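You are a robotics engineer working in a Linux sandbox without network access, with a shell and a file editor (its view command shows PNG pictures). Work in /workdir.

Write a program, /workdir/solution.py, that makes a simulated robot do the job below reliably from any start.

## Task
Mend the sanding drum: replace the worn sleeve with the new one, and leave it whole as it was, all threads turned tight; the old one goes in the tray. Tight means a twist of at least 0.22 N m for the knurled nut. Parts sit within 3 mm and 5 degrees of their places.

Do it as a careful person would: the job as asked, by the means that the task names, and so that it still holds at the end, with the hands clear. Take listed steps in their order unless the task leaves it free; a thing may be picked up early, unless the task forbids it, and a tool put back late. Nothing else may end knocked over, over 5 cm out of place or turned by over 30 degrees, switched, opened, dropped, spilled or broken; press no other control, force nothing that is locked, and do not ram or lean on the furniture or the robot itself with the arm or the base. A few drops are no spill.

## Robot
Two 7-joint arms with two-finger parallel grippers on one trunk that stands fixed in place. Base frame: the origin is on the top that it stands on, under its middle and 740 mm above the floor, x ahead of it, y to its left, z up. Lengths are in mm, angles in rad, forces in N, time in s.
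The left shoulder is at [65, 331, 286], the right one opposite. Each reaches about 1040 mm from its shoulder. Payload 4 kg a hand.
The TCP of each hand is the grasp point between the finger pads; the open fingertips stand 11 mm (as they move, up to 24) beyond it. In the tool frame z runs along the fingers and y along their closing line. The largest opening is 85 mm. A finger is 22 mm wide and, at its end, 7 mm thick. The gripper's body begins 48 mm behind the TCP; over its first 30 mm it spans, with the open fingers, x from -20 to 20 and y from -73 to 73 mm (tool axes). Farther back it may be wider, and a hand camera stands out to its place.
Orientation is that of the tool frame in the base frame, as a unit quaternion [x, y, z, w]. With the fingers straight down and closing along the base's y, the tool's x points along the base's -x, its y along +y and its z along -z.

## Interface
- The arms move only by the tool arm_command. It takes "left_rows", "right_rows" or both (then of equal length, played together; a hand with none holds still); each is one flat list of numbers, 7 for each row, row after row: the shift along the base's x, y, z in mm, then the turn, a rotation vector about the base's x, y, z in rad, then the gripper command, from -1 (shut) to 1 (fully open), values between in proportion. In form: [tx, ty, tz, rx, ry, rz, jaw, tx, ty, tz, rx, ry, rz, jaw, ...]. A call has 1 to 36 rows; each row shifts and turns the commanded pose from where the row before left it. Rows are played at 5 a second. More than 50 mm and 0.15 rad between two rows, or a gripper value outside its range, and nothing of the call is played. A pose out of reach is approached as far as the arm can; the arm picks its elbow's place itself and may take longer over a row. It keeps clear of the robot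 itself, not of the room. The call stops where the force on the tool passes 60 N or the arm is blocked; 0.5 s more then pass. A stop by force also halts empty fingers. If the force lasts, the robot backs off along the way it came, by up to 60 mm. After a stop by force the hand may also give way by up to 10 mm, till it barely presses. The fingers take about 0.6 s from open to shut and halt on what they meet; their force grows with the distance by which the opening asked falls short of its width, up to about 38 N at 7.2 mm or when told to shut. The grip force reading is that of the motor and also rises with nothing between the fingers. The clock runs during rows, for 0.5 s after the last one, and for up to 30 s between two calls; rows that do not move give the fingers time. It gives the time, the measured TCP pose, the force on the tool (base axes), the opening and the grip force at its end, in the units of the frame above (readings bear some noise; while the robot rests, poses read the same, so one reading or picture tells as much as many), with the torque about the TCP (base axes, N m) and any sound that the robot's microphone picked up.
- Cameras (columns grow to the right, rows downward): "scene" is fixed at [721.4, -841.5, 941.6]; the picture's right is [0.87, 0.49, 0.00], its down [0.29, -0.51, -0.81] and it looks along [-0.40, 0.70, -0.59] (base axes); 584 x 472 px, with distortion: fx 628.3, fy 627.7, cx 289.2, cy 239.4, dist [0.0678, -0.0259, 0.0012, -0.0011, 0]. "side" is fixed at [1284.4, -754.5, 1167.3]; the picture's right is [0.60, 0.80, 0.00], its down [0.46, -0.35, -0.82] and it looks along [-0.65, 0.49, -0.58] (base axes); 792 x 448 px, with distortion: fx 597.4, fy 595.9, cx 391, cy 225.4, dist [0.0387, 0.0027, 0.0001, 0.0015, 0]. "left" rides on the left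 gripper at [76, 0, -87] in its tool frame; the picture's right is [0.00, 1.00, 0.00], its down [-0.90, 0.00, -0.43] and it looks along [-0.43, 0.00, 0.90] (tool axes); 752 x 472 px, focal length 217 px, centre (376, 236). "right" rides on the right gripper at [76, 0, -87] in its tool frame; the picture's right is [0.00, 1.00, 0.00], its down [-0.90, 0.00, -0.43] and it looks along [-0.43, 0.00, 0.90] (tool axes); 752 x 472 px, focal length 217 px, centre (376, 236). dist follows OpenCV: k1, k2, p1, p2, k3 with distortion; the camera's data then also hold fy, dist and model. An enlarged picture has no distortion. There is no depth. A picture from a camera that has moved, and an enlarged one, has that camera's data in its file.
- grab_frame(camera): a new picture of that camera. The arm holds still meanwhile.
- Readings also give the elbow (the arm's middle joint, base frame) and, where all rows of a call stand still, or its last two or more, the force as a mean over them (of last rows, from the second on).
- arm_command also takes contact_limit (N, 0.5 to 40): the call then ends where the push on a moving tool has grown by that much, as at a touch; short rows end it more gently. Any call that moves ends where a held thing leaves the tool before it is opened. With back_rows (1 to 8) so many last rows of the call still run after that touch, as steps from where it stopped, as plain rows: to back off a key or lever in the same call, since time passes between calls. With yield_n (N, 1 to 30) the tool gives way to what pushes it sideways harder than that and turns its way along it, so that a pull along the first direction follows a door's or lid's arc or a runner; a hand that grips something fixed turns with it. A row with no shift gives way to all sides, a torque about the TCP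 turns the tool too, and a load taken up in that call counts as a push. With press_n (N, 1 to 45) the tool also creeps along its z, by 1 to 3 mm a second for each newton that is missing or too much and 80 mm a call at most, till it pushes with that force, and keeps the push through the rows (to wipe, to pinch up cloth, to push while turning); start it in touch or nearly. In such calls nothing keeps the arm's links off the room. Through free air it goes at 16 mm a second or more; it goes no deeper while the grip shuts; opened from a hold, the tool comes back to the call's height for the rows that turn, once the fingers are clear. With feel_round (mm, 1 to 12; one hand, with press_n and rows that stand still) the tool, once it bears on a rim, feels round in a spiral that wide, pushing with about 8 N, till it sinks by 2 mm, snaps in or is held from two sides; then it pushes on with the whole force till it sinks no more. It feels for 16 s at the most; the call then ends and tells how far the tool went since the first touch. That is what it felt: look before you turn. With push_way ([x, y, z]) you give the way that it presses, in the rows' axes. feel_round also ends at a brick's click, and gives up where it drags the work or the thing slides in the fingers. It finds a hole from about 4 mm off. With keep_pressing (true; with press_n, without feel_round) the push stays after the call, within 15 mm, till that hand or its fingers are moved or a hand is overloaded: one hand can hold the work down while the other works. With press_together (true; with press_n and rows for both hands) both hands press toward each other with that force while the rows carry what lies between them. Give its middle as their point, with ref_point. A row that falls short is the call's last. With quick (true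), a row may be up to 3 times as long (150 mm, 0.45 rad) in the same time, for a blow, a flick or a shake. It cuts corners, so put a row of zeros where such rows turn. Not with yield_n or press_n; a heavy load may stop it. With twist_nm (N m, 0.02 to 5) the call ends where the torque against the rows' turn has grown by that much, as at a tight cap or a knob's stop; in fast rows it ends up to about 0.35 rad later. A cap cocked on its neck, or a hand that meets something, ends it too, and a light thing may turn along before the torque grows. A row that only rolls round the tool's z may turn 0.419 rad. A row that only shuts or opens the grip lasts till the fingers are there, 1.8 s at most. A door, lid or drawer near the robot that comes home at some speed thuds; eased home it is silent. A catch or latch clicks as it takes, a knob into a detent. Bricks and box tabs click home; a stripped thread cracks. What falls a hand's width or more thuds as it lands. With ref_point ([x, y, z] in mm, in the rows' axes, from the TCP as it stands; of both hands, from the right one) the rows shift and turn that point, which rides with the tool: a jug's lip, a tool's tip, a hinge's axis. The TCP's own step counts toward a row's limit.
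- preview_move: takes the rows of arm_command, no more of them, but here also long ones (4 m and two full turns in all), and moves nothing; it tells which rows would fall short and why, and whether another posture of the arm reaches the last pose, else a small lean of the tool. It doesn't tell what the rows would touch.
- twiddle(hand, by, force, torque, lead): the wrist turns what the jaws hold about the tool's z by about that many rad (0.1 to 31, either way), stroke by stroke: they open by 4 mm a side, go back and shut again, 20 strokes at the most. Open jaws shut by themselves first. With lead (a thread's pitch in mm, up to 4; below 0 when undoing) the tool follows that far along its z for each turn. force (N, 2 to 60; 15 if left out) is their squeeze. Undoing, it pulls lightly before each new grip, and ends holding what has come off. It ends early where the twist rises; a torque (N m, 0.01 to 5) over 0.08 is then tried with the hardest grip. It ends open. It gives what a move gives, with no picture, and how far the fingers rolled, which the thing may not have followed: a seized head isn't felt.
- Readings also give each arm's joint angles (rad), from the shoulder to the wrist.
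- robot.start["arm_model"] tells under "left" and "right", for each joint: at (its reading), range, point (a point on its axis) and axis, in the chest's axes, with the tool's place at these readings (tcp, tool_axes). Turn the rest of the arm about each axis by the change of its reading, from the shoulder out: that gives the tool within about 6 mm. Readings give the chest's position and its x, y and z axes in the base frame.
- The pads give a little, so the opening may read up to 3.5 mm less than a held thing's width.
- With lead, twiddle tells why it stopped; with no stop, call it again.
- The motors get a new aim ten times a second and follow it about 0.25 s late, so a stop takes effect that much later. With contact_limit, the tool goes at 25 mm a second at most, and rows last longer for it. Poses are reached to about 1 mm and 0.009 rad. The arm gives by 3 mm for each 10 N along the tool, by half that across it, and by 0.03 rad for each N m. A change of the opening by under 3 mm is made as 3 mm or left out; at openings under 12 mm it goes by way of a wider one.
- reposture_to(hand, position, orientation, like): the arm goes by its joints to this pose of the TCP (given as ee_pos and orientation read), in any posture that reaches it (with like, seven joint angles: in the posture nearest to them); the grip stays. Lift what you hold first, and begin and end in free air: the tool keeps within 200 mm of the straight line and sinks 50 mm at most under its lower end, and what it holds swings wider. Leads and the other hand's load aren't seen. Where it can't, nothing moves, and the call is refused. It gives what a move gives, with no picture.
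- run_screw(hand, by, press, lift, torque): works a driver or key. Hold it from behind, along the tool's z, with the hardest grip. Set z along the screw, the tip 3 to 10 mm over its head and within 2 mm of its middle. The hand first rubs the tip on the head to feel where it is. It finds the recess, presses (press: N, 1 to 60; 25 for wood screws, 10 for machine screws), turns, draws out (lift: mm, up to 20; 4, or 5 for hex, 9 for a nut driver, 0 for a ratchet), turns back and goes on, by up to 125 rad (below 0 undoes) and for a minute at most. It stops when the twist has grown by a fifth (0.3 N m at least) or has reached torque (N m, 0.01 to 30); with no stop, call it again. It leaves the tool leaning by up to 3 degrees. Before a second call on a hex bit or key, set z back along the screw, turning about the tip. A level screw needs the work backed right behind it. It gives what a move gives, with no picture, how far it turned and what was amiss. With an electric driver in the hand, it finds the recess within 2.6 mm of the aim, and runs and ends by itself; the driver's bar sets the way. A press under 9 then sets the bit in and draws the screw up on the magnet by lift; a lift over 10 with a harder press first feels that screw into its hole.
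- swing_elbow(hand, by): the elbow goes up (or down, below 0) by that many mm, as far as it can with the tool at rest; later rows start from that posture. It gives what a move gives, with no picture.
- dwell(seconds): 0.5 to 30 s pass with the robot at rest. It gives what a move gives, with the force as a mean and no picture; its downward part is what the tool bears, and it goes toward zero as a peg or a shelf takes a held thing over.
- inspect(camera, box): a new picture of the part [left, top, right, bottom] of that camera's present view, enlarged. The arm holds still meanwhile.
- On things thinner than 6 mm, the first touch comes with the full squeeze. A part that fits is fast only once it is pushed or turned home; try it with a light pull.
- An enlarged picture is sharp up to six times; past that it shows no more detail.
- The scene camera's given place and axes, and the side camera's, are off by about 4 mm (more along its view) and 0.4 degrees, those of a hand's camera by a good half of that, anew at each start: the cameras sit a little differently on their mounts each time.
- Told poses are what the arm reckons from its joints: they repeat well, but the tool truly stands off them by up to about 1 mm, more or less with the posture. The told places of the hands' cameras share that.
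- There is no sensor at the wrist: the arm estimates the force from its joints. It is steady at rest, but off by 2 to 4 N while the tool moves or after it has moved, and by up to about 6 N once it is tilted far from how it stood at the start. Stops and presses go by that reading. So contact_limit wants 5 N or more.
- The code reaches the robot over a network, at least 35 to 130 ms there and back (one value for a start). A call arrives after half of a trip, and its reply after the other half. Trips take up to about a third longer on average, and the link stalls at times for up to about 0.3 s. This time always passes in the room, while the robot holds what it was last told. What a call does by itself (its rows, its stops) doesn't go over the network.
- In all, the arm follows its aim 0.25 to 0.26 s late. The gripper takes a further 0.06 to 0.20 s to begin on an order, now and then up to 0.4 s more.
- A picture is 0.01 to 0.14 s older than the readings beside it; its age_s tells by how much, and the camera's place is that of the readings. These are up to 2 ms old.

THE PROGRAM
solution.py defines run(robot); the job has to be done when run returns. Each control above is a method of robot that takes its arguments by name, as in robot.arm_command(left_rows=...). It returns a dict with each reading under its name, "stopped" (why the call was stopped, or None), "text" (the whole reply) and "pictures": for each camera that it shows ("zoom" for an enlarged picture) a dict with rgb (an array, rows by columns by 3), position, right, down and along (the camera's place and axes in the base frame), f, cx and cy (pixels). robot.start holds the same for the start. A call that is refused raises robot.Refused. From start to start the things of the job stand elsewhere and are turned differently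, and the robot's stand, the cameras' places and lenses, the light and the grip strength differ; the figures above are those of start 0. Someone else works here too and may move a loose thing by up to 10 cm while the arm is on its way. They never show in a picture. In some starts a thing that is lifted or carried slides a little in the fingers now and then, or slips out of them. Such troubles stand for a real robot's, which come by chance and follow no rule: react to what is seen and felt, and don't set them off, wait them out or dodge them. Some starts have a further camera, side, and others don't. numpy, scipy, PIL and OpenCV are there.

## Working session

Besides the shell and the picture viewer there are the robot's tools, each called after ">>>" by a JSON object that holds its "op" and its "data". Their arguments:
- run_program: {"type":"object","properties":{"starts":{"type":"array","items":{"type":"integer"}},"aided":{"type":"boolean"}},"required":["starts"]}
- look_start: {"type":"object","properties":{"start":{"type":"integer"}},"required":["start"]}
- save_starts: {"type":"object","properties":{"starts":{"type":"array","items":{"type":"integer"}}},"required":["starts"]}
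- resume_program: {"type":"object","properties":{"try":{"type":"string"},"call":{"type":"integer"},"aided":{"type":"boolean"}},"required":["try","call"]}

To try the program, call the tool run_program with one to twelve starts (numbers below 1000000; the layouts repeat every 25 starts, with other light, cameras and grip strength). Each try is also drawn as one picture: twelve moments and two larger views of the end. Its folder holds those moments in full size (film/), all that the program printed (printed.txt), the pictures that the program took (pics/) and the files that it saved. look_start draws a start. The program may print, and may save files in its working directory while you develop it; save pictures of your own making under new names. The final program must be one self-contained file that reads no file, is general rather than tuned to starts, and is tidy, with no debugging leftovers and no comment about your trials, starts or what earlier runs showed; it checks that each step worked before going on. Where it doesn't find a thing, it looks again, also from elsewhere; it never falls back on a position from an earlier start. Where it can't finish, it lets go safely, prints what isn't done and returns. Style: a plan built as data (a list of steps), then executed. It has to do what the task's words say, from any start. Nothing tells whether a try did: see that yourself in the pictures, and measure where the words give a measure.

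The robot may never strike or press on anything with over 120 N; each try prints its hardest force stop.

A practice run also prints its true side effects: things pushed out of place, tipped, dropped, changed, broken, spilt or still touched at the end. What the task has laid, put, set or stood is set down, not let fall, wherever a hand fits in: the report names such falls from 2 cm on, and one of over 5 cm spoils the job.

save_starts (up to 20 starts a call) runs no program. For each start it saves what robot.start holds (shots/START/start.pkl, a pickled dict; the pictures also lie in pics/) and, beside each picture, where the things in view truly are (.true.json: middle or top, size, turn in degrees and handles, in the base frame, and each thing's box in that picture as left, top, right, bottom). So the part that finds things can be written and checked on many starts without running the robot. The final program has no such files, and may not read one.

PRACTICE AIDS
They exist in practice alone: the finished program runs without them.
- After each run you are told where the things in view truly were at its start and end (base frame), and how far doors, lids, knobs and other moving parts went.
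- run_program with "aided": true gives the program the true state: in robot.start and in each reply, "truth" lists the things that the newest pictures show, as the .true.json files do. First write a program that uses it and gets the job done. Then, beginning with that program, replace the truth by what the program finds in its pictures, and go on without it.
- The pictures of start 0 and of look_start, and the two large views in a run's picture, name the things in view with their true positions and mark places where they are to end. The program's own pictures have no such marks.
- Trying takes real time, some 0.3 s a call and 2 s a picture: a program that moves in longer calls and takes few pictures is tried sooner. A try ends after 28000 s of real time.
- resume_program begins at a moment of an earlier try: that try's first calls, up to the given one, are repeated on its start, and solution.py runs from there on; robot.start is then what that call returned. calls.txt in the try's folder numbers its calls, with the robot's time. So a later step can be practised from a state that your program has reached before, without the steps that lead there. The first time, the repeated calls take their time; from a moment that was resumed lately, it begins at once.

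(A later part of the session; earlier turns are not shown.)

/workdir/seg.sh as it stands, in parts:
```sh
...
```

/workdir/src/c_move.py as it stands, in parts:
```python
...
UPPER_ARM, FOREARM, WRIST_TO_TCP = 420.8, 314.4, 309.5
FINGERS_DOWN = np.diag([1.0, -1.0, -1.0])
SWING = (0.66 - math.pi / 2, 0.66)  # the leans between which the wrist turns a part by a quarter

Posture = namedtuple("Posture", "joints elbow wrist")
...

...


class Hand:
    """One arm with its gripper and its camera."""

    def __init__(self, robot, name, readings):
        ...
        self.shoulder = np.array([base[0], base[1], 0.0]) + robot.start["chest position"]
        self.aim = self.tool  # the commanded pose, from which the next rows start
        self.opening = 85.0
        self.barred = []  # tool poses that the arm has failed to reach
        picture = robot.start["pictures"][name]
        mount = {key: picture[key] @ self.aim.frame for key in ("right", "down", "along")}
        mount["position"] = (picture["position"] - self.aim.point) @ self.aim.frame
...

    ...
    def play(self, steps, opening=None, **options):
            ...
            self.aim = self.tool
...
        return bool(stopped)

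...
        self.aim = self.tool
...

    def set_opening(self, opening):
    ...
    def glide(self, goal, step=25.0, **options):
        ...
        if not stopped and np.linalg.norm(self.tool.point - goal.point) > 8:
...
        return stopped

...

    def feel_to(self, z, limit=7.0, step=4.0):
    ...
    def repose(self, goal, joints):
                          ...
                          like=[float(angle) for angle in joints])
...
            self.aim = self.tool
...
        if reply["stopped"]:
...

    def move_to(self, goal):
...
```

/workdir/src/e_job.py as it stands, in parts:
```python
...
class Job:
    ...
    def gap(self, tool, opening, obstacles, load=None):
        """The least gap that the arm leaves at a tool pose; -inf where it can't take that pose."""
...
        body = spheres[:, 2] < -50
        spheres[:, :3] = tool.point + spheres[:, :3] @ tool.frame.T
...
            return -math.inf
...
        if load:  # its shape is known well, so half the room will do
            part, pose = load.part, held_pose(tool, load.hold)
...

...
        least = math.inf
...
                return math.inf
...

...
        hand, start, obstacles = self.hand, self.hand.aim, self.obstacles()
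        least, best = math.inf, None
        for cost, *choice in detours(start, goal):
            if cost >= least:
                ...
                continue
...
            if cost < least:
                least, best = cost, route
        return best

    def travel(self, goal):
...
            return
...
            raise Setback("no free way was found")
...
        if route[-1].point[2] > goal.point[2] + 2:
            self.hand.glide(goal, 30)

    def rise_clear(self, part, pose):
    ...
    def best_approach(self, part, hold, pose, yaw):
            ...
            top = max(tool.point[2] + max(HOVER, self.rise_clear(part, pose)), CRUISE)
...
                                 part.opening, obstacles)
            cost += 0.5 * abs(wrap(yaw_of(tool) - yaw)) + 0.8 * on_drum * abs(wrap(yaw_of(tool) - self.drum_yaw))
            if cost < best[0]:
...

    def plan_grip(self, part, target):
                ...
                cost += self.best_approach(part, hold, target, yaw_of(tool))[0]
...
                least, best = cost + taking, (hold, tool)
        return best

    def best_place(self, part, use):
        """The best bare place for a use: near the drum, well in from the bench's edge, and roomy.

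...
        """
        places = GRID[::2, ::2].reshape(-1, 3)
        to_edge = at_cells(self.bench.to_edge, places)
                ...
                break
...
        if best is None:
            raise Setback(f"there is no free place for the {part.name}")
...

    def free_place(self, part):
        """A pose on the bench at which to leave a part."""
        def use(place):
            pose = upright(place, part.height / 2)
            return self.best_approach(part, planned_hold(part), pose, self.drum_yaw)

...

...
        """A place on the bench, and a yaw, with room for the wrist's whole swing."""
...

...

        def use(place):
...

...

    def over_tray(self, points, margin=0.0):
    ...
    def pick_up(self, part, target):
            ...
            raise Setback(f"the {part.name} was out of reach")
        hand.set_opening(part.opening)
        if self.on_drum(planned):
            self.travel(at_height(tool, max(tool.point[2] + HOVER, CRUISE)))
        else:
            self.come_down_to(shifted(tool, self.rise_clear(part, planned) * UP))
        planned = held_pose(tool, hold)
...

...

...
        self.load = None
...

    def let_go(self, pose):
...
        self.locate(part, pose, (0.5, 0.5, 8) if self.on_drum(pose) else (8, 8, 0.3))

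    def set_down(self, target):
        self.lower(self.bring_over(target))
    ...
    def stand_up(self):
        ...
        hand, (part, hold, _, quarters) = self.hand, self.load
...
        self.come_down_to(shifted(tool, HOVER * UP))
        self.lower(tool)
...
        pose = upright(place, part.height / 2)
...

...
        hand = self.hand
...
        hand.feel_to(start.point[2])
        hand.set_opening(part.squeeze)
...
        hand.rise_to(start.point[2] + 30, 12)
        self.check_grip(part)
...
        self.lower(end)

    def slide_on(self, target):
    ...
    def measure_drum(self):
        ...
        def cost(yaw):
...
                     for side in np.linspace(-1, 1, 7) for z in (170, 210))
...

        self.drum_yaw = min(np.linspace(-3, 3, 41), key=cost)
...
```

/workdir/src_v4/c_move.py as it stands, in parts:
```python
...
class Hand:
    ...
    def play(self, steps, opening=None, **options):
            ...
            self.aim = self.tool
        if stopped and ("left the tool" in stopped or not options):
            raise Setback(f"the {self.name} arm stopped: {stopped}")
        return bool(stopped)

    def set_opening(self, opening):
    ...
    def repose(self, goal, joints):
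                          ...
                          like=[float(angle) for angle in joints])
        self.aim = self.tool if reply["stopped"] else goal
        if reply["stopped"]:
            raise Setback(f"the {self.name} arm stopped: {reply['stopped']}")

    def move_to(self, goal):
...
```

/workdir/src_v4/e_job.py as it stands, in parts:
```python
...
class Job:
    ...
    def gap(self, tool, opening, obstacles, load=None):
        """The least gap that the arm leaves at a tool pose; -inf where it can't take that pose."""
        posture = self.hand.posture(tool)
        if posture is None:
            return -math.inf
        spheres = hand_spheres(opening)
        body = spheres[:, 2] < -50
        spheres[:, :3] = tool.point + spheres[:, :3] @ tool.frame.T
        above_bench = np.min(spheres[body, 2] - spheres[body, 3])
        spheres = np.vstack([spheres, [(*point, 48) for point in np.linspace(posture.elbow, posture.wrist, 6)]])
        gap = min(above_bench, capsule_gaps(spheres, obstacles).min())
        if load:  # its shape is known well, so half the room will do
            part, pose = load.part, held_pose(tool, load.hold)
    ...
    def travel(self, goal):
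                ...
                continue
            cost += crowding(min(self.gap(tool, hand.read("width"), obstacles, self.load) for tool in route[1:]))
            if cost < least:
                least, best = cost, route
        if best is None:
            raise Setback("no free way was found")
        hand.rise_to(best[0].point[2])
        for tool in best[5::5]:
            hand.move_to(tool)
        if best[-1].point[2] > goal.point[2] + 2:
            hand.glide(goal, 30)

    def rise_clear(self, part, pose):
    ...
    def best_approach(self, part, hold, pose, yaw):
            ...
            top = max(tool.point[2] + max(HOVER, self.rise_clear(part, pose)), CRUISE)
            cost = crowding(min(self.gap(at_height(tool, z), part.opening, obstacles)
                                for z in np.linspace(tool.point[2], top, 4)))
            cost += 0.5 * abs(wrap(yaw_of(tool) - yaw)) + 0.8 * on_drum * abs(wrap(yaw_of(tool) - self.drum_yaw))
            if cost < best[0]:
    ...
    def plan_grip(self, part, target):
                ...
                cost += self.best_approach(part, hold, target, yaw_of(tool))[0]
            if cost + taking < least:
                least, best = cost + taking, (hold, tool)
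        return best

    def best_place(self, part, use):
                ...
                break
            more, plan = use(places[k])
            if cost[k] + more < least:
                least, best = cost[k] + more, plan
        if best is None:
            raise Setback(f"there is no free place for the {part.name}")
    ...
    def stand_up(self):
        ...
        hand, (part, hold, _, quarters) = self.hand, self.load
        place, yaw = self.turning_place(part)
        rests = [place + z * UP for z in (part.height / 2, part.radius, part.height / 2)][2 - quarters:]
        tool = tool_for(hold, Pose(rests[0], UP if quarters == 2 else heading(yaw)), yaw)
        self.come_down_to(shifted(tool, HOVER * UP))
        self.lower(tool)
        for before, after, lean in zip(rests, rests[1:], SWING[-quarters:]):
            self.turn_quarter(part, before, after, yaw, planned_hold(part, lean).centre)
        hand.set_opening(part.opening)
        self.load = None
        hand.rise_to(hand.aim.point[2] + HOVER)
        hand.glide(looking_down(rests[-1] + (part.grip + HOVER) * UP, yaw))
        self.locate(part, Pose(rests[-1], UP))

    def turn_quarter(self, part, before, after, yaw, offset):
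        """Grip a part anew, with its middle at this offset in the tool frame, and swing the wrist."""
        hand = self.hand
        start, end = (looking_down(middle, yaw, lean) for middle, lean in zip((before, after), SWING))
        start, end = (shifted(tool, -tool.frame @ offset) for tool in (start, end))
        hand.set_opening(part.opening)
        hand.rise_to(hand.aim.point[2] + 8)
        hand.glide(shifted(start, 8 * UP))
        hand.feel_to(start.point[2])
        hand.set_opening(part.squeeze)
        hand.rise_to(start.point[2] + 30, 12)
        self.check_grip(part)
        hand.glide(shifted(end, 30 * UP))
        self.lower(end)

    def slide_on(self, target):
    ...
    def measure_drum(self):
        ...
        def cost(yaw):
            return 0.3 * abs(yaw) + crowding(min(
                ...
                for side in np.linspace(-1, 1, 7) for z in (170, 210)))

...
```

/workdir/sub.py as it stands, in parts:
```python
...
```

```bash
cd /workdir && cp -r src src_v4 && python - <<'EOF'
from sub import sub
sub('src/c_move.py', [
('''class Hand:
''', '''def quarter_turns(part, quarters, place, yaw):
    """For each quarter turn that stands a part up: the part's pose, and the tool's before and after."""
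    heights = (part.height / 2, part.radius, part.height / 2)[2 - quarters:]
    axes = (UP, heading(yaw))[2 - quarters:]
    for axis, before, after, lean in zip(axes, heights, heights[1:], SWING[2 - quarters:]):
        offset = planned_hold(part, lean).centre
        ends = [looking_down(place + z * UP, yaw, end) for z, end in zip((before, after), SWING)]
        yield Pose(place + before * UP, axis), *(shifted(end, -end.frame @ offset) for end in ends)


class Hand:
'''),
('''FINGERS_DOWN = np.diag([1.0, -1.0, -1.0])
''', '''FINGERS_DOWN = np.diag([1.0, -1.0, -1.0])
SWING = (0.66 - math.pi / 2, 0.66)  # the leans between which the wrist turns a part by a quarter
'''),
('''        if stopped and ("left the tool" in stopped or not options):
            raise Setback(f"the {self.name} arm stopped: {stopped}")
        return bool(stopped)
''', '''        if stopped and "left the tool" in stopped:
            raise Setback(f"the {self.name} hand lost its load")
        if stopped and not options:
            self.give_up(self.aim, stopped)
        return bool(stopped)

    def give_up(self, tool, reason):
        """Note a tool pose that the arm can't take, so that no later way leads there."""
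        self.aim = self.tool
        self.barred.append(tool)
        raise Setback(f"the {self.name} arm stopped: {reason}")
'''),
('''            self.aim = self.tool
            self.barred.append(goal)
            raise Setback(f"the {self.name} arm fell short of its aim")
        return stopped
''', '''            self.give_up(goal, "it fell short of its aim")
        return stopped

    def ease_to(self, goal):
        """Glide gently, where there is little room."""
        if self.glide(goal, contact_limit=15):
            self.give_up(self.aim, "it touched something")
'''),
('''        self.aim = self.tool if reply["stopped"] else goal
        if reply["stopped"]:
            raise Setback(f"the {self.name} arm stopped: {reply['stopped']}")
''', '''        self.aim = goal
        if reply["stopped"] and "left the tool" in reply["stopped"]:
            self.aim = self.tool
            raise Setback(f"the {self.name} hand lost its load")
        if reply["stopped"]:
            self.give_up(self.tool, reply["stopped"])
'''),
])
sub('src/e_job.py', [
('''SWING = (0.66 - math.pi / 2, 0.66)  # the leans between which the wrist turns a part by a quarter
''', ''),
('''        posture = self.hand.posture(tool)
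        if posture is None:
            return -math.inf
        spheres = hand_spheres(opening)
        body = spheres[:, 2] < -50
        spheres[:, :3] = tool.point + spheres[:, :3] @ tool.frame.T
        above_bench = np.min(spheres[body, 2] - spheres[body, 3])
        spheres = np.vstack([spheres, [(*point, 48) for point in np.linspace(posture.elbow, posture.wrist, 6)]])
        gap = min(above_bench, capsule_gaps(spheres, obstacles).min())
''', '''        posture, spheres = self.hand.posture(tool), hand_spheres(opening)
        body = spheres[:, 2] < -50
        spheres[:, :3] = tool.point + spheres[:, :3] @ tool.frame.T
        if posture is None or np.any(spheres[body, 2] < spheres[body, 3]):
            return -math.inf
        forearm = [(*point, 48) for point in np.linspace(posture.elbow, posture.wrist, 6)]
        spheres = np.vstack([spheres, forearm])
        gap = capsule_gaps(spheres, obstacles).min()
'''),
('''    def travel(self, goal):
        """Go up, across and down to a tool pose, by the shortest way that has room."""
        hand, start, obstacles = self.hand, self.hand.aim, self.obstacles()
        if np.abs(way_between(start, goal)).max() < 1e-3:
            return
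        least, best = math.inf, None
''', '''    def crowding(self, tools, opening, obstacles, load=None, tightest=-13.0):
        """The cost of the narrowest of these tool poses; the shapes are drawn a little too large."""
        least = math.inf
        for tool in tools:
            least = min(least, self.gap(tool, opening, obstacles, load))
            if least < tightest:
                return math.inf
        return (max(0.0, 35 - least) / 12) ** 2 + 2 * max(0.0, 6 - least)

    def route_to(self, goal):
        """The shortest way across to above a tool pose that has room, or None."""
        hand, start, obstacles = self.hand, self.hand.aim, self.obstacles()
        least, best = math.inf, None
'''),
('''            cost += crowding(min(self.gap(tool, hand.read("width"), obstacles, self.load) for tool in route[1:]))
            if cost < least:
                least, best = cost, route
        if best is None:
            raise Setback("no free way was found")
        hand.rise_to(best[0].point[2])
        for tool in best[5::5]:
            hand.move_to(tool)
        if best[-1].point[2] > goal.point[2] + 2:
            hand.glide(goal, 30)
''', '''            cost += self.crowding(route[1:], hand.read("width"), obstacles, self.load)
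            if cost < least:
                least, best = cost, route
        return best

    def travel(self, goal):
        """Go up, across and down to a tool pose."""
        if np.abs(way_between(self.hand.aim, goal)).max() < 1e-3:
            return
        route = self.route_to(goal)
        if route is None:
            raise Setback("no free way was found")
        self.hand.rise_to(route[0].point[2])
        for tool in route[5::5]:
            self.hand.move_to(tool)
        if route[-1].point[2] > goal.point[2] + 2:
            self.hand.glide(goal, 30)
'''),
('''            cost = crowding(min(self.gap(at_height(tool, z), part.opening, obstacles)
                                for z in np.linspace(tool.point[2], top, 4)))
''', '''            cost = self.crowding((at_height(tool, z) for z in np.linspace(tool.point[2], top, 4)),
                                 part.opening, obstacles)
'''),
('''            if cost + taking < least:
                least, best = cost + taking, (hold, tool)
''', '''            if cost + taking < least and self.route_to(at_height(tool, CRUISE)):
                least, best = cost + taking, (hold, tool)
'''),
('''        """The best bare place for a use: near the drum, well in from the bench's edge, and roomy.

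        use gives the cost of a place and what is to be done there; the latter is passed on.
        """
''', '''        """The best bare place for a use: near the drum, well in from the bench's edge, and roomy.

        use gives the cost of a place and the tool pose for it.  Gives the place and that pose.
        """
'''),
('''            more, plan = use(places[k])
            if cost[k] + more < least:
                least, best = cost[k] + more, plan
''', '''            more, tool = use(places[k])
            if cost[k] + more < least and self.route_to(at_height(tool, CRUISE)):
                least, best = cost[k] + more, (places[k], tool)
'''),
('''        def use(place):
            pose = upright(place, part.height / 2)
            return self.best_approach(part, planned_hold(part), pose, self.drum_yaw)[0], pose

        return self.best_place(part, use)

    def turning_place(self, part):
        """A place on the bench, and a yaw, with room for the wrist's whole swing."""
        obstacles, z = self.obstacles(part), part.height / 2 + part.grip

        def cost(place, yaw):
            gaps = (self.gap(looking_down(place + (z + lift) * UP, yaw, lean), part.opening, obstacles)
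                    for lift in (0, HOVER) for lean in np.linspace(*SWING, 4))
            least = math.inf
            while least > -13 and (gap := next(gaps, None)) is not None:
                least = min(least, gap)
            return crowding(least)

        def use(place):
            least, yaw = min((cost(place, yaw), yaw) for yaw in np.arange(24) * math.tau / 24)
            return least, (place, yaw)

        return self.best_place(part, use)
''', '''        def use(place):
            pose = upright(place, part.height / 2)
            return self.best_approach(part, planned_hold(part), pose, self.drum_yaw)

        return upright(self.best_place(part, use)[0], part.height / 2)

    def turning_place(self, part, quarters):
        """A place on the bench, and a yaw, with room for the wrist's whole swing."""
        obstacles, swept = self.obstacles(part), []
        for _, start, end in quarter_turns(part, quarters, np.zeros(3), 0.0):
            aloft = route_between(shifted(start, 30 * UP), shifted(end, HOVER * UP), 0, 0, 0)
            swept += [start, end, *aloft[::5]]

        def cost(place, spin):
            tools = (Tool(place + spin @ tool.point, spin @ tool.frame) for tool in swept)
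            return self.crowding(tools, part.opening, obstacles, tightest=3)

        def use(place):
            least, yaw = min((cost(place, turn(UP * yaw)), yaw) for yaw in np.arange(24) * math.tau / 24)
            return least, looking_down(place, yaw)

        place, tool = self.best_place(part, use)
        return place, yaw_of(tool)
'''),
('''        place, yaw = self.turning_place(part)
        rests = [place + z * UP for z in (part.height / 2, part.radius, part.height / 2)][2 - quarters:]
        tool = tool_for(hold, Pose(rests[0], UP if quarters == 2 else heading(yaw)), yaw)
        self.come_down_to(shifted(tool, HOVER * UP))
        self.lower(tool)
        for before, after, lean in zip(rests, rests[1:], SWING[-quarters:]):
            self.turn_quarter(part, before, after, yaw, planned_hold(part, lean).centre)
        hand.set_opening(part.opening)
        self.load = None
        hand.rise_to(hand.aim.point[2] + HOVER)
        hand.glide(looking_down(rests[-1] + (part.grip + HOVER) * UP, yaw))
        self.locate(part, Pose(rests[-1], UP))

    def turn_quarter(self, part, before, after, yaw, offset):
        """Grip a part anew, with its middle at this offset in the tool frame, and swing the wrist."""
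        hand = self.hand
        start, end = (looking_down(middle, yaw, lean) for middle, lean in zip((before, after), SWING))
        start, end = (shifted(tool, -tool.frame @ offset) for tool in (start, end))
        hand.set_opening(part.opening)
        hand.rise_to(hand.aim.point[2] + 8)
        hand.glide(shifted(start, 8 * UP))
        hand.feel_to(start.point[2])
        hand.set_opening(part.squeeze)
        hand.rise_to(start.point[2] + 30, 12)
        self.check_grip(part)
        hand.glide(shifted(end, 30 * UP))
        self.lower(end)
''', '''        place, yaw = self.turning_place(part, quarters)
        turns = list(quarter_turns(part, quarters, place, yaw))
        tool = tool_for(hold, turns[0][0], yaw)
        self.come_down_to(shifted(tool, HOVER * UP))
        self.lower(tool)
        for done, poses in enumerate(turns):
            self.turn_quarter(part, quarters - done, *poses)
        self.release(HOVER)
        pose = upright(place, part.height / 2)
        hand.ease_to(looking_down(pose.centre + (part.grip + HOVER) * UP, yaw))
        self.locate(part, pose)

    def turn_quarter(self, part, quarters, pose, start, end):
        """Let go of the load, grip it anew at its pose, and swing it from one tool pose to the other."""
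        hand = self.hand
        self.release(8)
        hand.ease_to(shifted(start, 8 * UP))
        hand.feel_to(start.point[2])
        hand.set_opening(part.squeeze)
        self.load = Load(part, hold_of(hand.tool, pose), 0.0, quarters)
        hand.rise_to(start.point[2] + 30, 12)
        self.check_grip(part)
        hand.ease_to(shifted(end, 30 * UP))
        self.lower(end)
'''),
('''    def let_go(self, pose):
        part, hand = self.load.part, self.hand
        hand.set_opening(part.opening)
        self.load = None
        hand.rise_to(max(hand.aim.point[2] + HOVER, CRUISE * self.on_drum(pose)), 20)
        self.locate(part, pose, (0.5, 0.5, 8) if self.on_drum(pose) else (8, 8, 0.3))
''', '''    def release(self, rise):
        """Open the fingers from round the load, and draw them up."""
        self.hand.set_opening(self.load.part.opening)
        self.load = None
        self.hand.rise_to(self.hand.aim.point[2] + rise, 20)

    def let_go(self, pose):
        """Release the load at a pose, and see where it stays."""
        part = self.load.part
        self.release(max(HOVER, CRUISE * self.on_drum(pose) - self.hand.aim.point[2]))
        self.locate(part, pose, (0.5, 0.5, 8) if self.on_drum(pose) else (8, 8, 0.3))
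'''),
('''            return 0.3 * abs(yaw) + crowding(min(
                self.gap(looking_down(self.drum + z * UP, yaw + side * STROKE / 2), NUT.opening, obstacles)
                for side in np.linspace(-1, 1, 7) for z in (170, 210)))
''', '''            tools = (looking_down(self.drum + z * UP, yaw + side * STROKE / 2)
                     for side in np.linspace(-1, 1, 7) for z in (170, 210))
            return 0.3 * abs(yaw) + self.crowding(tools, NUT.opening, obstacles)
'''),
('''        hand.set_opening(part.opening)
        self.load = None
        hand.rise_to(CRUISE, 20)

    def attempt''', '''        self.release(HOVER)

    def attempt'''),
])
s=open('src/d_room.py').read()
open('src/d_room.py','w').write(s[:s.index('\n\ndef crowding')])
EOF
tail -8 src/d_room.py; ./build.sh
cat > t1.py <<'EOF'
exec(open('/workdir/off.py').read())
import sys
for run in (sys.argv[1:] or RUNS):
    j=load_job(run)
    if run<'025': rebuild(j,run)
    j.hand.aim=looking_down(j.drum+CRUISE*UP,j.drum_yaw)
    j.poses[NUT]=j.free_place(NUT); j.poses[RING]=j.free_place(RING)
    out=[]
    for part,q in ((NUT,2),(RING,1),(NEW,1)):
        t0=time.process_time()
        try:
            place,yaw=j.turning_place(part,q)
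            g=min(j.gap(t,part.opening,j.obstacles(part)) for _,*e in quarter_turns(part,q,place,yaw) for t in e)
            out.append(f'{place[:2]} {math.degrees(wrap(yaw)):.0f} g={g:.0f} {time.process_time()-t0:.1f}s')
        except Setback as e: out.append(f'none {time.process_time()-t0:.1f}s')
    print(run[4:],j.drum[:2].round(),'nut',j.poses[NUT].centre[:2],'ring',j.poses[RING].centre[:2],out)
EOF
cat dv.py | head -20; timeout 550 python t1.py
```

```text
        """Whether a point is over the bench, and not within some unknown thing."""
        return at_cells(self.to_unknown, point) > -15 and at_cells(self.to_edge, point) > -60

    def gaps(self, spheres):
        """For each sphere, the gap to unknown things, which are taken to be steep and 280 mm high."""
        beside = at_cells(self.to_unknown, spheres) + 0.15 * spheres[:, 2]
        gaps = np.minimum(np.maximum(beside, spheres[:, 2] - 280), at_cells(self.to_walls, spheres))
        return gaps - spheres[:, 3]
1579 solution.py
import glob,json,pickle,time,sys,os
exec(''.join(open(f).read() for f in sorted(glob.glob('/workdir/src/[a-e]_*.py'))))
np.set_printoptions(precision=2,suppress=True,linewidth=200)
def picfile(run,n):
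    ns=[int(x[-7:-4]) for x in sorted(glob.glob(f'/workdir/runs/{run}/p[0-9]*.pkl'))]
    fs=[x for x in sorted(glob.glob(f'/workdir/runs/{run}/pics/*.png'),key=lambda x:int(x.split('/')[-1].split('_')[0])) if '/000_' not in x]
    return fs[len(fs)-len(ns)+ns.index(n)]
def getview(run,n):
    d=pickle.load(open(f'/workdir/runs/{run}/p{n:03d}.pkl','rb'))
    f=picfile(run,n)
    pic=dict(d['pic'],rgb=cv2.imread(f)[...,::-1].copy())
    hand=f.endswith(('zoom.png','left.png','right.png'))
    cast=d['cast'] if d['cast'] is not None and hand else colour_cast(pic['rgb'])
    return View(pic,cast,d['tool'][1]@d['shift'] if hand else 0),pic,d
def draw(pic,view,items,name,k=2):
    im=cv2.resize(pic['rgb'][...,::-1],None,fx=k,fy=k,interpolation=cv2.INTER_CUBIC)
    for part,pose in items:
        pts,n=silhouette(view,part,pose); px=view.project(pts)
        g,f=edge_gaps(view,part.colour,px,n,8)
        for p,nn,gg,ff in zip(px,n,g,f):
start0 [149.  81.] nut [ 40. 160.] ring [180. -40.] ['[260. -20.] -180 g=13 0.7s', '[240. -20.] -180 g=10 0.3s', '[240. 180.] -180 g=23 0.1s']
start1 [150. 181.] nut [ 20. 140.] ring [180.  60.] ['[260.  80.] -180 g=13 0.6s', '[240.  80.] -180 g=14 0.3s', '[260.  80.] -165 g=39 0.3s']
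start2 [150. 180.] nut [ 20. 140.] ring [180.  60.] ['[240.  80.] -165 g=9 0.6s', '[240.  80.] -180 g=13 0.3s', '[240. 100.] -180 g=9 0.3s']
start3 [ 101. -129.] nut [180. -20.] ring [ 180. -220.] ['[280. 100.] 60 g=14 0.4s', '[240.  20.] -150 g=6 0.3s', '[220.  20.] -150 g=8 0.3s']
start4 [150. 179.] nut [ 20. 140.] ring [180.  60.] ['[260.  80.] -180 g=13 0.6s', '[220.  60.] 165 g=10 0.2s', '[260.  60.] -180 g=28 0.3s']
start6 [101. 130.] nut [160.  20.] ring [-20. 180.] ['none 0.6s', 'none 0.4s', 'none 0.5s']
start9 [150. 179.] nut [ 20. 140.] ring [180.  60.] ['none 0.6s', 'none 0.6s', 'none 0.5s']
start10 [ 100. -129.] nut [180. -20.] ring [ 180. -220.] ['[260.  40.] -150 g=16 0.3s', '[300. 120.] 60 g=30 0.3s', '[240.  40.] -150 g=32 0.1s']
start12 [151.  79.] nut [180. 220.] ring [180. -40.] ['[240. 180.] -180 g=15 0.4s', '[240. 180.] -180 g=13 0.3s', '[240. 180.] -180 g=23 0.3s']
start13 [ 50. 190.] nut [180. 220.] ring [200. 140.] ['none 0.8s', 'none 0.6s', 'none 0.7s']
start14 [  99. -130.] nut [200. -40.] ring [ 220. -280.] ['[300.  20.] 60 g=29 0.5s', '[300.  20.] 60 g=31 0.4s', '[240.  40.] -150 g=22 0.3s']
start15 [100. 129.] nut [160.  20.] ring [-40. 180.] ['none 0.7s', 'none 0.5s', '[200. 200.] -180 g=4 0.5s']
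```

```bash
cd /workdir && for r in 022_start10 022_start3 022_start35; do echo $r; grep -v Done runs/$r/printed.txt | cut -c1-150 | head -8; grep twiddle runs/$r/log.txt | head -5 | cut -c1-60,170-330; done; cat t3.py; python t3.py
```

```text
022_start10
Setback while trying to tighten the nut: the nut didn't run down, and has been taken off again.
Setback while trying to tighten the nut: the nut didn't run down, and has been taken off again.
Setback while trying to tighten the nut: the nut doesn't get tight.
drum [  99.82 -129.23    0.  ] yaw 0.0 cam [-1.89  0.19  0.64] calls 388 clock 899.6 real 999
 196 t=340.7 twiddle l p=[ 100.4 -130.3  173.9] yaw=-57 tiltingers rolled: 2.007', 'strokes: 2']
 199 t=358.4 twiddle l p=[ 100.4 -130.1  178.5] yaw=-56 tilt'fingers rolled: 2.007', 'strokes: 2']
 202 t=376.1 twiddle l p=[ 100.4 -129.8  177.1] yaw=-56 tilt ['fingers rolled: 2.007', 'strokes: 2']
 205 t=393.9 twiddle l p=[ 100.6 -130.7  176.9] yaw=-56 tilt'fingers rolled: 2.007', 'strokes: 2']
 266 t=522.4 twiddle l p=[ 100.4 -130.3  172.9] yaw=-57 tiltfingers rolled: 2.007', 'strokes: 2']
022_start3
Setback while trying to set the ring aside: the left arm stopped: stopped in row 5 (left hand): the held thing left the tool; the commanded pose is no
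Setback while trying to fit the new sleeve: reposture_to was refused: it found no way there; nothing moved.
Setback while trying to put the nut back: the nut is not in its place.
Setback while trying to tighten the nut: the nut doesn't get tight.
drum [ 100.87 -129.06    0.  ] yaw 0.0 cam [-2.08  0.35 -2.13] calls 286 clock 574.2 real 736
 236 t=394.0 twiddle l p=[ 100.3 -129.9  173.2] yaw=-57 tiltingers rolled: 2.007', 'strokes: 2']
 239 t=404.8 twiddle l p=[ 100.5 -130.9  177.5] yaw=-57 tiltfingers rolled: 2.007', 'strokes: 2']
 242 t=422.5 twiddle l p=[ 100.2 -130.6  177.3] yaw=-56 tilt['fingers rolled: 2.007', 'strokes: 2']
 245 t=440.5 twiddle l p=[ 100.8 -130.9  176.4] yaw=-56 tilt'fingers rolled: 2.007', 'strokes: 2']
 248 t=458.3 twiddle l p=[ 100.8 -131.   176.3] yaw=-56 tiltfingers rolled: 2.007', 'strokes: 2']
022_start35
Setback while trying to put the nut back: the left arm stopped: stopped (left hand): the held thing left the tool; the commanded pose is now the measu
Setback while trying to put the nut back: the nut is not in its place.
Setback while trying to put the nut back: the nut is not where it was expected.
Setback while trying to tighten the nut: the nut doesn't get tight.
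Setback while trying to tighten the nut: the nut doesn't get tight.
Setback while trying to tighten the nut: the nut doesn't get tight.
Setback while trying to tighten the nut: the nut doesn't get tight.
Setback while trying to tighten the nut: the nut doesn't get tight.
 214 t=352.1 twiddle l p=[ 100.1 -129.6  168.6] yaw=-57 tiltingers rolled: 2.007', 'strokes: 2']
 217 t=370.1 twiddle l p=[  98.9 -129.7  168.3] yaw=-56 tilt'fingers rolled: 2.007', 'strokes: 2']
 220 t=388.1 twiddle l p=[  99.7 -129.6  168.3] yaw=-56 tiltingers rolled: 2.007', 'strokes: 2']
 223 t=405.8 twiddle l p=[  99.  -129.3  167.7] yaw=-56 tilt'fingers rolled: 2.007', 'strokes: 2']
 226 t=423.9 twiddle l p=[  99.3 -129.9  168.3] yaw=-56 tiltfingers rolled: 2.007', 'strokes: 2']
exec(open('/workdir/off.py').read())
ims=[]
runs=sys.argv[1:] or RUNS
for run in runs:
    j=load_job(run)
    L=open(f'runs/{run}/log.txt').read().split('## Done')[0].split('\n')
    ns=[int(l.split()[0]) for l in L if 'grab_frame left' in l or 'grab_frame right' in l]
    vs=[getview(run,n) for n in ns]
    b=Bench([v[0] for v in vs],j.drum,j.obstacles(),[p['position'] for p in j.robot.start['pictures'].values()])
    im = np.zeros((*b.to_edge.shape, 3), np.uint8); im[b.to_walls>0]=30; im[b.to_edge>0] = 80; im[b.bare_around > 0] = (150, 110, 70); im[b.to_unknown < 0] = (0, 0, 255)
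    K=3; im=cv2.resize(im,None,fx=K,fy=K,interpolation=cv2.INTER_NEAREST)
    px=lambda p: tuple(((np.array(p[:2])-GRID_CORNER)/CELL*K+K/2)[::-1].astype(int))
    cv2.circle(im,px(j.drum),9,(0,255,255),1); cv2.circle(im,px(j.poses[NEW].centre),8,(255,0,255),1)
    for t in [t for v in vs for t in v[2]['truth'] or [] if t['name']=='leaflet'][:1]:
        a=heading(math.radians(t['yaw'])); c=np.array(t['centre']); s=t['size']
        pts=[px(c+u*a*s[0]/2+v*np.cross(UP,a)*s[1]/2) for u,v in ((1,1),(1,-1),(-1,-1),(-1,1))]
        cv2.polylines(im,[np.array(pts)],True,(255,255,255),1)
    im=im[::-1,::-1].copy()[40:]; cv2.putText(im,run,(5,15),0,0.5,(255,255,255),1); ims.append(im)
while len(ims)%3: ims.append(ims[0]*0)
cv2.imwrite('m.png',np.vstack([np.hstack(ims[i:i+3]) for i in range(0,len(ims),3)]))
```

View /workdir/m.png

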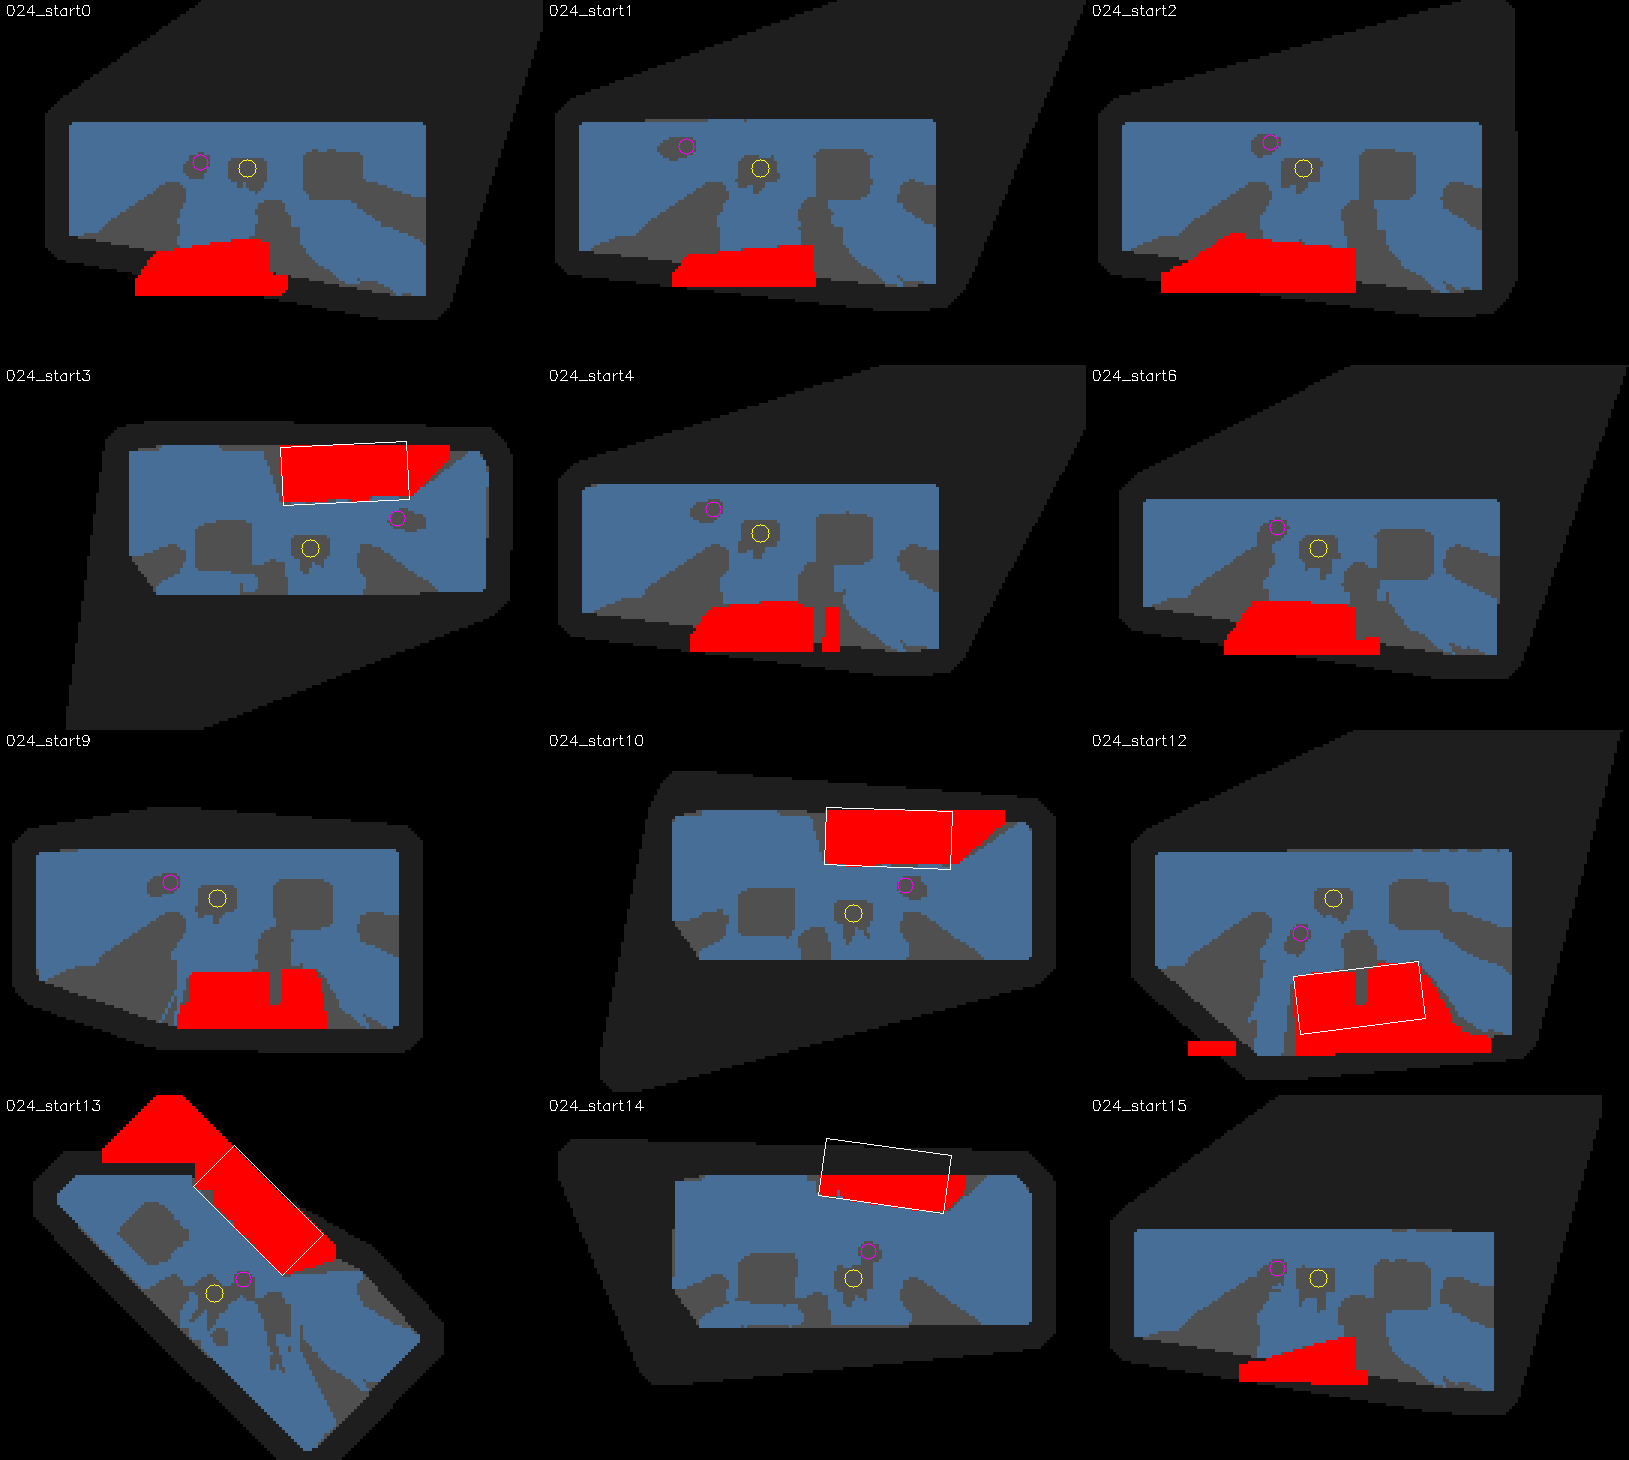

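```bash
cd /workdir && ./seg.sh 022_start10 176 207 200 | grep -v "^ *[0-9]* t=.* arm l" | cut -c1-200; echo; ./seg.sh 022_start3 218 250 200 | grep -v "^ *[0-9]* t=.* arm l" | cut -c1-200
```

```text
 178 inspect left [('knurled nut', [100.0, -130.0, 164.0], 0)]
 fit nut: [ 97.71 -129.36 159.96] d=[-2.12 -0.13 -4.04] tilt=[-0. 0.] share=0.97
## Done: put the nut back.
 > whereabouts nut
 < whereabouts (([ 97.71, -129.36, 159.96]), ([-0., 0., 1.])) cpu 0.0
 179 t=294.8 rep l p=[ 99.9 -129. 214.7] yaw=-0 tilt=0.3 w=50.0 g=0.1 F=[0.0, 0.1, 0.5] Tz=0.03 
 180 inspect left 
 fit nut: [ 99.8 -129.39 163.24] d=[-0.02 -0.16 3.29] tilt=[-0. -0.] share=0.68
 fit nut: [ 97.7 -129.56 160.38] d=[-2.13 -0.34 0.43] tilt=[-0.27 0.1 ] share=0.98
 195 inspect left [('knurled nut', [100.0, -130.0, 161.0], 0)]
 fit nut: [ 99.97 -129.27 160.79] d=[ 0.15 -0.04 3.75] tilt=[0. 0.] share=0.91
 196 t=340.7 twiddle l p=[ 100.4 -130.3 173.9] yaw=-57 tilt=0.2 w=52.0 g=0.1 F=[-1.0, 0.6, 2.0] Tz=0.07 {'by': 2.0, 'force': 20, 'torque': 0.4, 'lead': 1.75} ['fingers rolled: 2.007', 'strokes: 2']
 198 inspect left [('knurled nut', [100.0, -130.0, 160.0], 0)]
 fit nut: [ 100.01 -129.3 160.22] d=[ 0.19 -0.08 -0.57] tilt=[0. 0.] share=0.92
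 199 t=358.4 twiddle l p=[ 100.4 -130.1 178.5] yaw=-56 tilt=0.0 w=53.3 g=0.1 F=[-0.9, 0.4, 0.0] Tz=-0.04 {'by': 2.0, 'force': 20, 'torque': 0.4, 'lead': 1.75} ['fingers rolled: 2.007', 'strokes: 2']
 201 inspect left 
 fit nut: [ 100. -129.29 159.54] d=[ 0.18 -0.06 -0.69] tilt=[0. 0.] share=0.93
 202 t=376.1 twiddle l p=[ 100.4 -129.8 177.1] yaw=-56 tilt=0.2 w=53.6 g=0.1 F=[-0.4, -1.1, -0.4] Tz=-0.07 {'by': 2.0, 'force': 20, 'torque': 0.4, 'lead': 1.75} ['fingers rolled: 2.007', 'strokes: 2']
 204 inspect left [('knurled nut', [100.0, -130.0, 159.0], 0)]
 fit nut: [ 100.01 -129.28 158.69] d=[ 0.19 -0.05 -0.84] tilt=[0. 0.] share=0.94
 205 t=393.9 twiddle l p=[ 100.6 -130.7 176.9] yaw=-56 tilt=0.1 w=54.0 g=0.0 F=[-1.0, -0.5, -0.1] Tz=0.1 {'by': 2.0, 'force': 20, 'torque': 0.4, 'lead': 1.75} ['fingers rolled: 2.007', 'strokes: 2']
 207 inspect left [('knurled nut', [100.0, -130.0, 158.0], 0)]
 fit nut: [ 100.01 -129.28 158.61] d=[ 0.18 -0.06 -0.08] tilt=[0. 0.] share=0.95

 218 inspect left [('knurled nut', [100.0, -130.0, 164.0], 0)]
 fit nut: [ 98.66 -129.49 159.96] d=[-2.21 -0.43 -4.04] tilt=[-0. -0.] share=0.95
## Done: put the nut back.
 > whereabouts nut
 < whereabouts (([ 98.66, -129.49, 159.96]), ([-0., -0., 1.])) cpu 0.0
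 219 t=350.1 rep l p=[ 101. -128.9 214.8] yaw=-0 tilt=0.1 w=50.2 g=0.0 F=[-0.4, -0.5, 0.1] Tz=0.01 
 220 inspect left 
 fit nut: [ 100.87 -129.08 163.56] d=[ 0.01 -0.02 3.59] tilt=[0. 0.] share=0.79
 fit nut: [ 98.42 -129.22 160.23] d=[-2.44 -0.15 0.27] tilt=[-0.38 -0.16] share=0.99
 235 inspect left [('knurled nut', [100.0, -130.0, 161.0], 0)]
 fit nut: [ 100.97 -129.07 160.56] d=[ 0.1 -0.01 3.67] tilt=[0. 0.] share=0.92
 236 t=394.0 twiddle l p=[ 100.3 -129.9 173.2] yaw=-57 tilt=0.3 w=53.2 g=0.0 F=[-0.2, 0.2, 0.6] Tz=0.03 {'by': 2.0, 'force': 20, 'torque': 0.4, 'lead': 1.75} ['fingers rolled: 2.007', 'strokes: 2']
 238 inspect left [('knurled nut', [100.0, -130.0, 160.0], 0)]
 fit nut: [ 100.97 -129.09 160.03] d=[ 0.1 -0.02 -0.53] tilt=[0. 0.] share=0.90
 239 t=404.8 twiddle l p=[ 100.5 -130.9 177.5] yaw=-57 tilt=0.1 w=54.0 g=0.0 F=[-0.4, -0.4, -0.3] Tz=0.0 {'by': 2.0, 'force': 20, 'torque': 0.4, 'lead': 1.75} ['fingers rolled: 2.007', 'strokes: 2']
 241 inspect left 
 fit nut: [ 100.96 -129.06 159.49] d=[ 0.09 0. -0.54] tilt=[0. 0.] share=0.92
 242 t=422.5 twiddle l p=[ 100.2 -130.6 177.3] yaw=-56 tilt=0.3 w=54.3 g=0.0 F=[-0.2, -1.1, 0.4] Tz=-0.01 {'by': 2.0, 'force': 20, 'torque': 0.4, 'lead': 1.75} ['fingers rolled: 2.007', 'strokes: 2']
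 244 inspect left [('knurled nut', [100.0, -130.0, 159.0], 0)]
 fit nut: [ 100.98 -129.07 158.91] d=[ 0.12 -0.01 -0.58] tilt=[0. 0.] share=0.91
 245 t=440.5 twiddle l p=[ 100.8 -130.9 176.4] yaw=-56 tilt=0.2 w=54.0 g=0.1 F=[-0.2, 0.2, 0.4] Tz=-0.04 {'by': 2.0, 'force': 20, 'torque': 0.4, 'lead': 1.75} ['fingers rolled: 2.007', 'strokes: 2']
 247 inspect left [('knurled nut', [100.0, -130.0, 158.0], 0)]
 fit nut: [ 100.96 -129.06 158.15] d=[ 0.1 -0. -0.76] tilt=[0. 0.] share=0.93
 248 t=458.3 twiddle l p=[ 100.8 -131. 176.3] yaw=-56 tilt=0.1 w=53.6 g=0.1 F=[-1.5, 1.6, 0.7] Tz=0.09 {'by': 2.0, 'force': 20, 'torque': 0.4, 'lead': 1.75} ['fingers rolled: 2.007', 'strokes: 2']
 250 inspect left 
 fit nut: [ 100.94 -129.04 157.88] d=[ 0.07 0.03 -0.27] tilt=[0. 0.] share=0.91
```

```bash
cd /workdir && cat > t5.py <<'EOF'
exec(open('/workdir/off.py').read())
ims=[]
for run in ['024_start6','024_start9','024_start13','024_start15']:
    j=load_job(run); rebuild(j,run)
    j.hand.aim=looking_down(j.drum+CRUISE*UP,j.drum_yaw)
    j.poses[NUT]=j.free_place(NUT); j.poses[RING]=j.free_place(RING)
    part,q=NUT,2
    obstacles, swept = j.obstacles(part), []
    for _, start, end in quarter_turns(part, q, np.zeros(3), 0.0):
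        aloft = route_between(shifted(start, 30 * UP), shifted(end, HOVER * UP), 0, 0, 0)
        swept += [start, end, *aloft[::5]]
    b=j.bench
    im = np.zeros((*b.to_edge.shape, 3), np.uint8); im[b.to_walls>0]=30; im[b.to_edge>0] = 80; im[b.bare_around > 0] = (150, 110, 70); im[b.to_unknown < 0] = (0, 0, 255)
    K=4; im=cv2.resize(im,None,fx=K,fy=K,interpolation=cv2.INTER_NEAREST)
    px=lambda p: tuple(((np.array(p[:2])-GRID_CORNER)/CELL*K+K/2)[::-1].astype(int))
    for place in GRID[::2,::2].reshape(-1,3):
        if at_cells(b.bare_around,place)<25: continue
        best=(-20,0)
        for yaw in np.arange(24)*math.tau/24:
            R=turn(UP*yaw); g=99
            for t in swept:
                g=min(g,j.gap(Tool(place+R@t.point,R@t.frame),part.opening,obstacles))
                if g<best[0]: break
            if g>best[0]: best=(g,yaw)
        if best[0]>-13:
            c=(0,255,0) if best[0]>3 else (0,200,255) if best[0]>-11.9 else (255,255,255)
            cv2.circle(im,px(place),2,c,-1); cv2.line(im,px(place),px(place+15*heading(best[1])),c,1)
    cv2.circle(im,px(j.drum),12,(0,255,255),1); cv2.circle(im,px(j.poses[NEW].centre),10,(255,0,255),1)
    im=im[::-1,::-1].copy()[40:]; cv2.putText(im,run,(5,15),0,0.5,(255,255,255),1); ims.append(im)
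cv2.imwrite('m.png',np.vstack([np.hstack(ims[i:i+2]) for i in range(0,len(ims),2)]))
EOF
time python t5.py
```

```text
real	0m16.826s
user	0m15.863s
sys	0m0.788s
```

View /workdir/m.png

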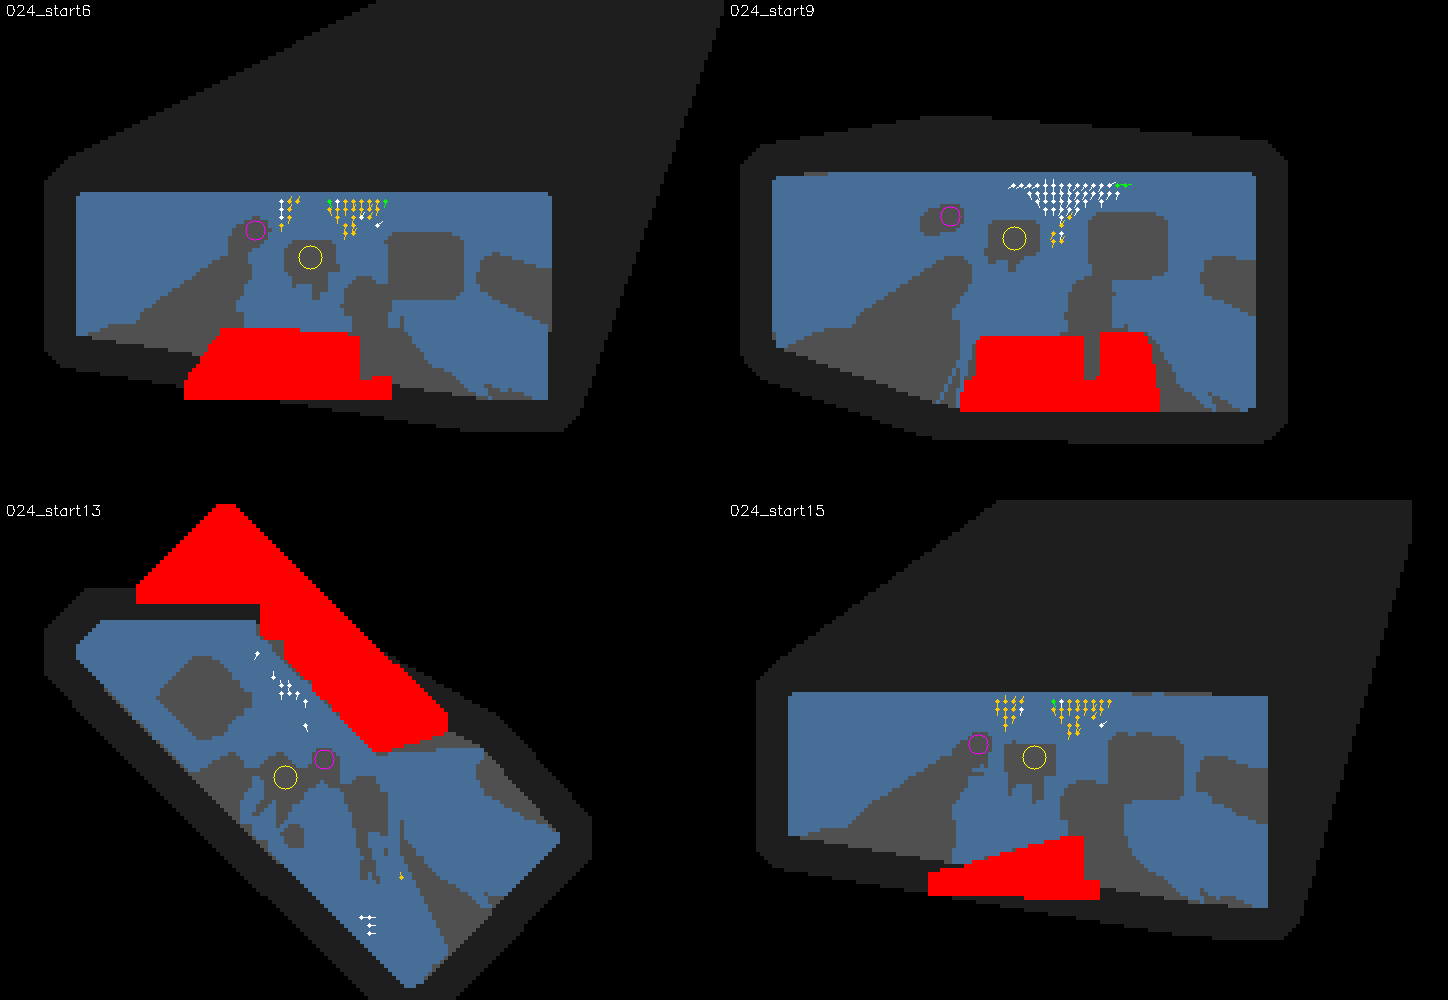

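```bash
cd /workdir && python - <<'EOF'
from sub import sub
sub('src/e_job.py', [
("return self.crowding(tools, part.opening, obstacles, tightest=3)","return self.crowding(tools, part.opening, obstacles)"),
("def crowding(self, tools, opening, obstacles, load=None, tightest=-13.0):","def crowding(self, tools, opening, obstacles, load=None):"),
("            if least < tightest:\n","            if least < -13:\n"),
])
EOF
./build.sh && timeout 500 python t1.py 024_start6 024_start9 024_start13 024_start15 024_start3
```

```text
1579 solution.py
start6 [101. 130.] nut [160.  20.] ring [-20. 180.] ['[160.  40.] 165 g=-5 0.8s', 'none 0.5s', '[200. 200.] -180 g=3 0.4s']
start9 [150. 179.] nut [ 20. 140.] ring [180.  60.] ['[240. 100.] 0 g=-12 1.0s', '[200.  60.] -15 g=-3 0.9s', '[100.  80.] -45 g=-11 0.8s']
start13 [ 50. 190.] nut [180. 220.] ring [200. 140.] ['[260. 200.] -180 g=-12 1.0s', '[160. 140.] -165 g=-12 1.0s', '[160.  80.] 165 g=-12 1.3s']
start15 [100. 129.] nut [160.  20.] ring [-40. 180.] ['[160.  40.] 165 g=-5 0.8s', '[200. 180.] 165 g=-8 0.7s', '[200. 200.] -180 g=4 0.4s']
start3 [ 101. -129.] nut [180. -20.] ring [ 180. -220.] ['[280. 100.] 60 g=14 0.9s', '[240.  20.] -150 g=6 0.6s', '[220.  20.] -150 g=8 0.5s']
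```

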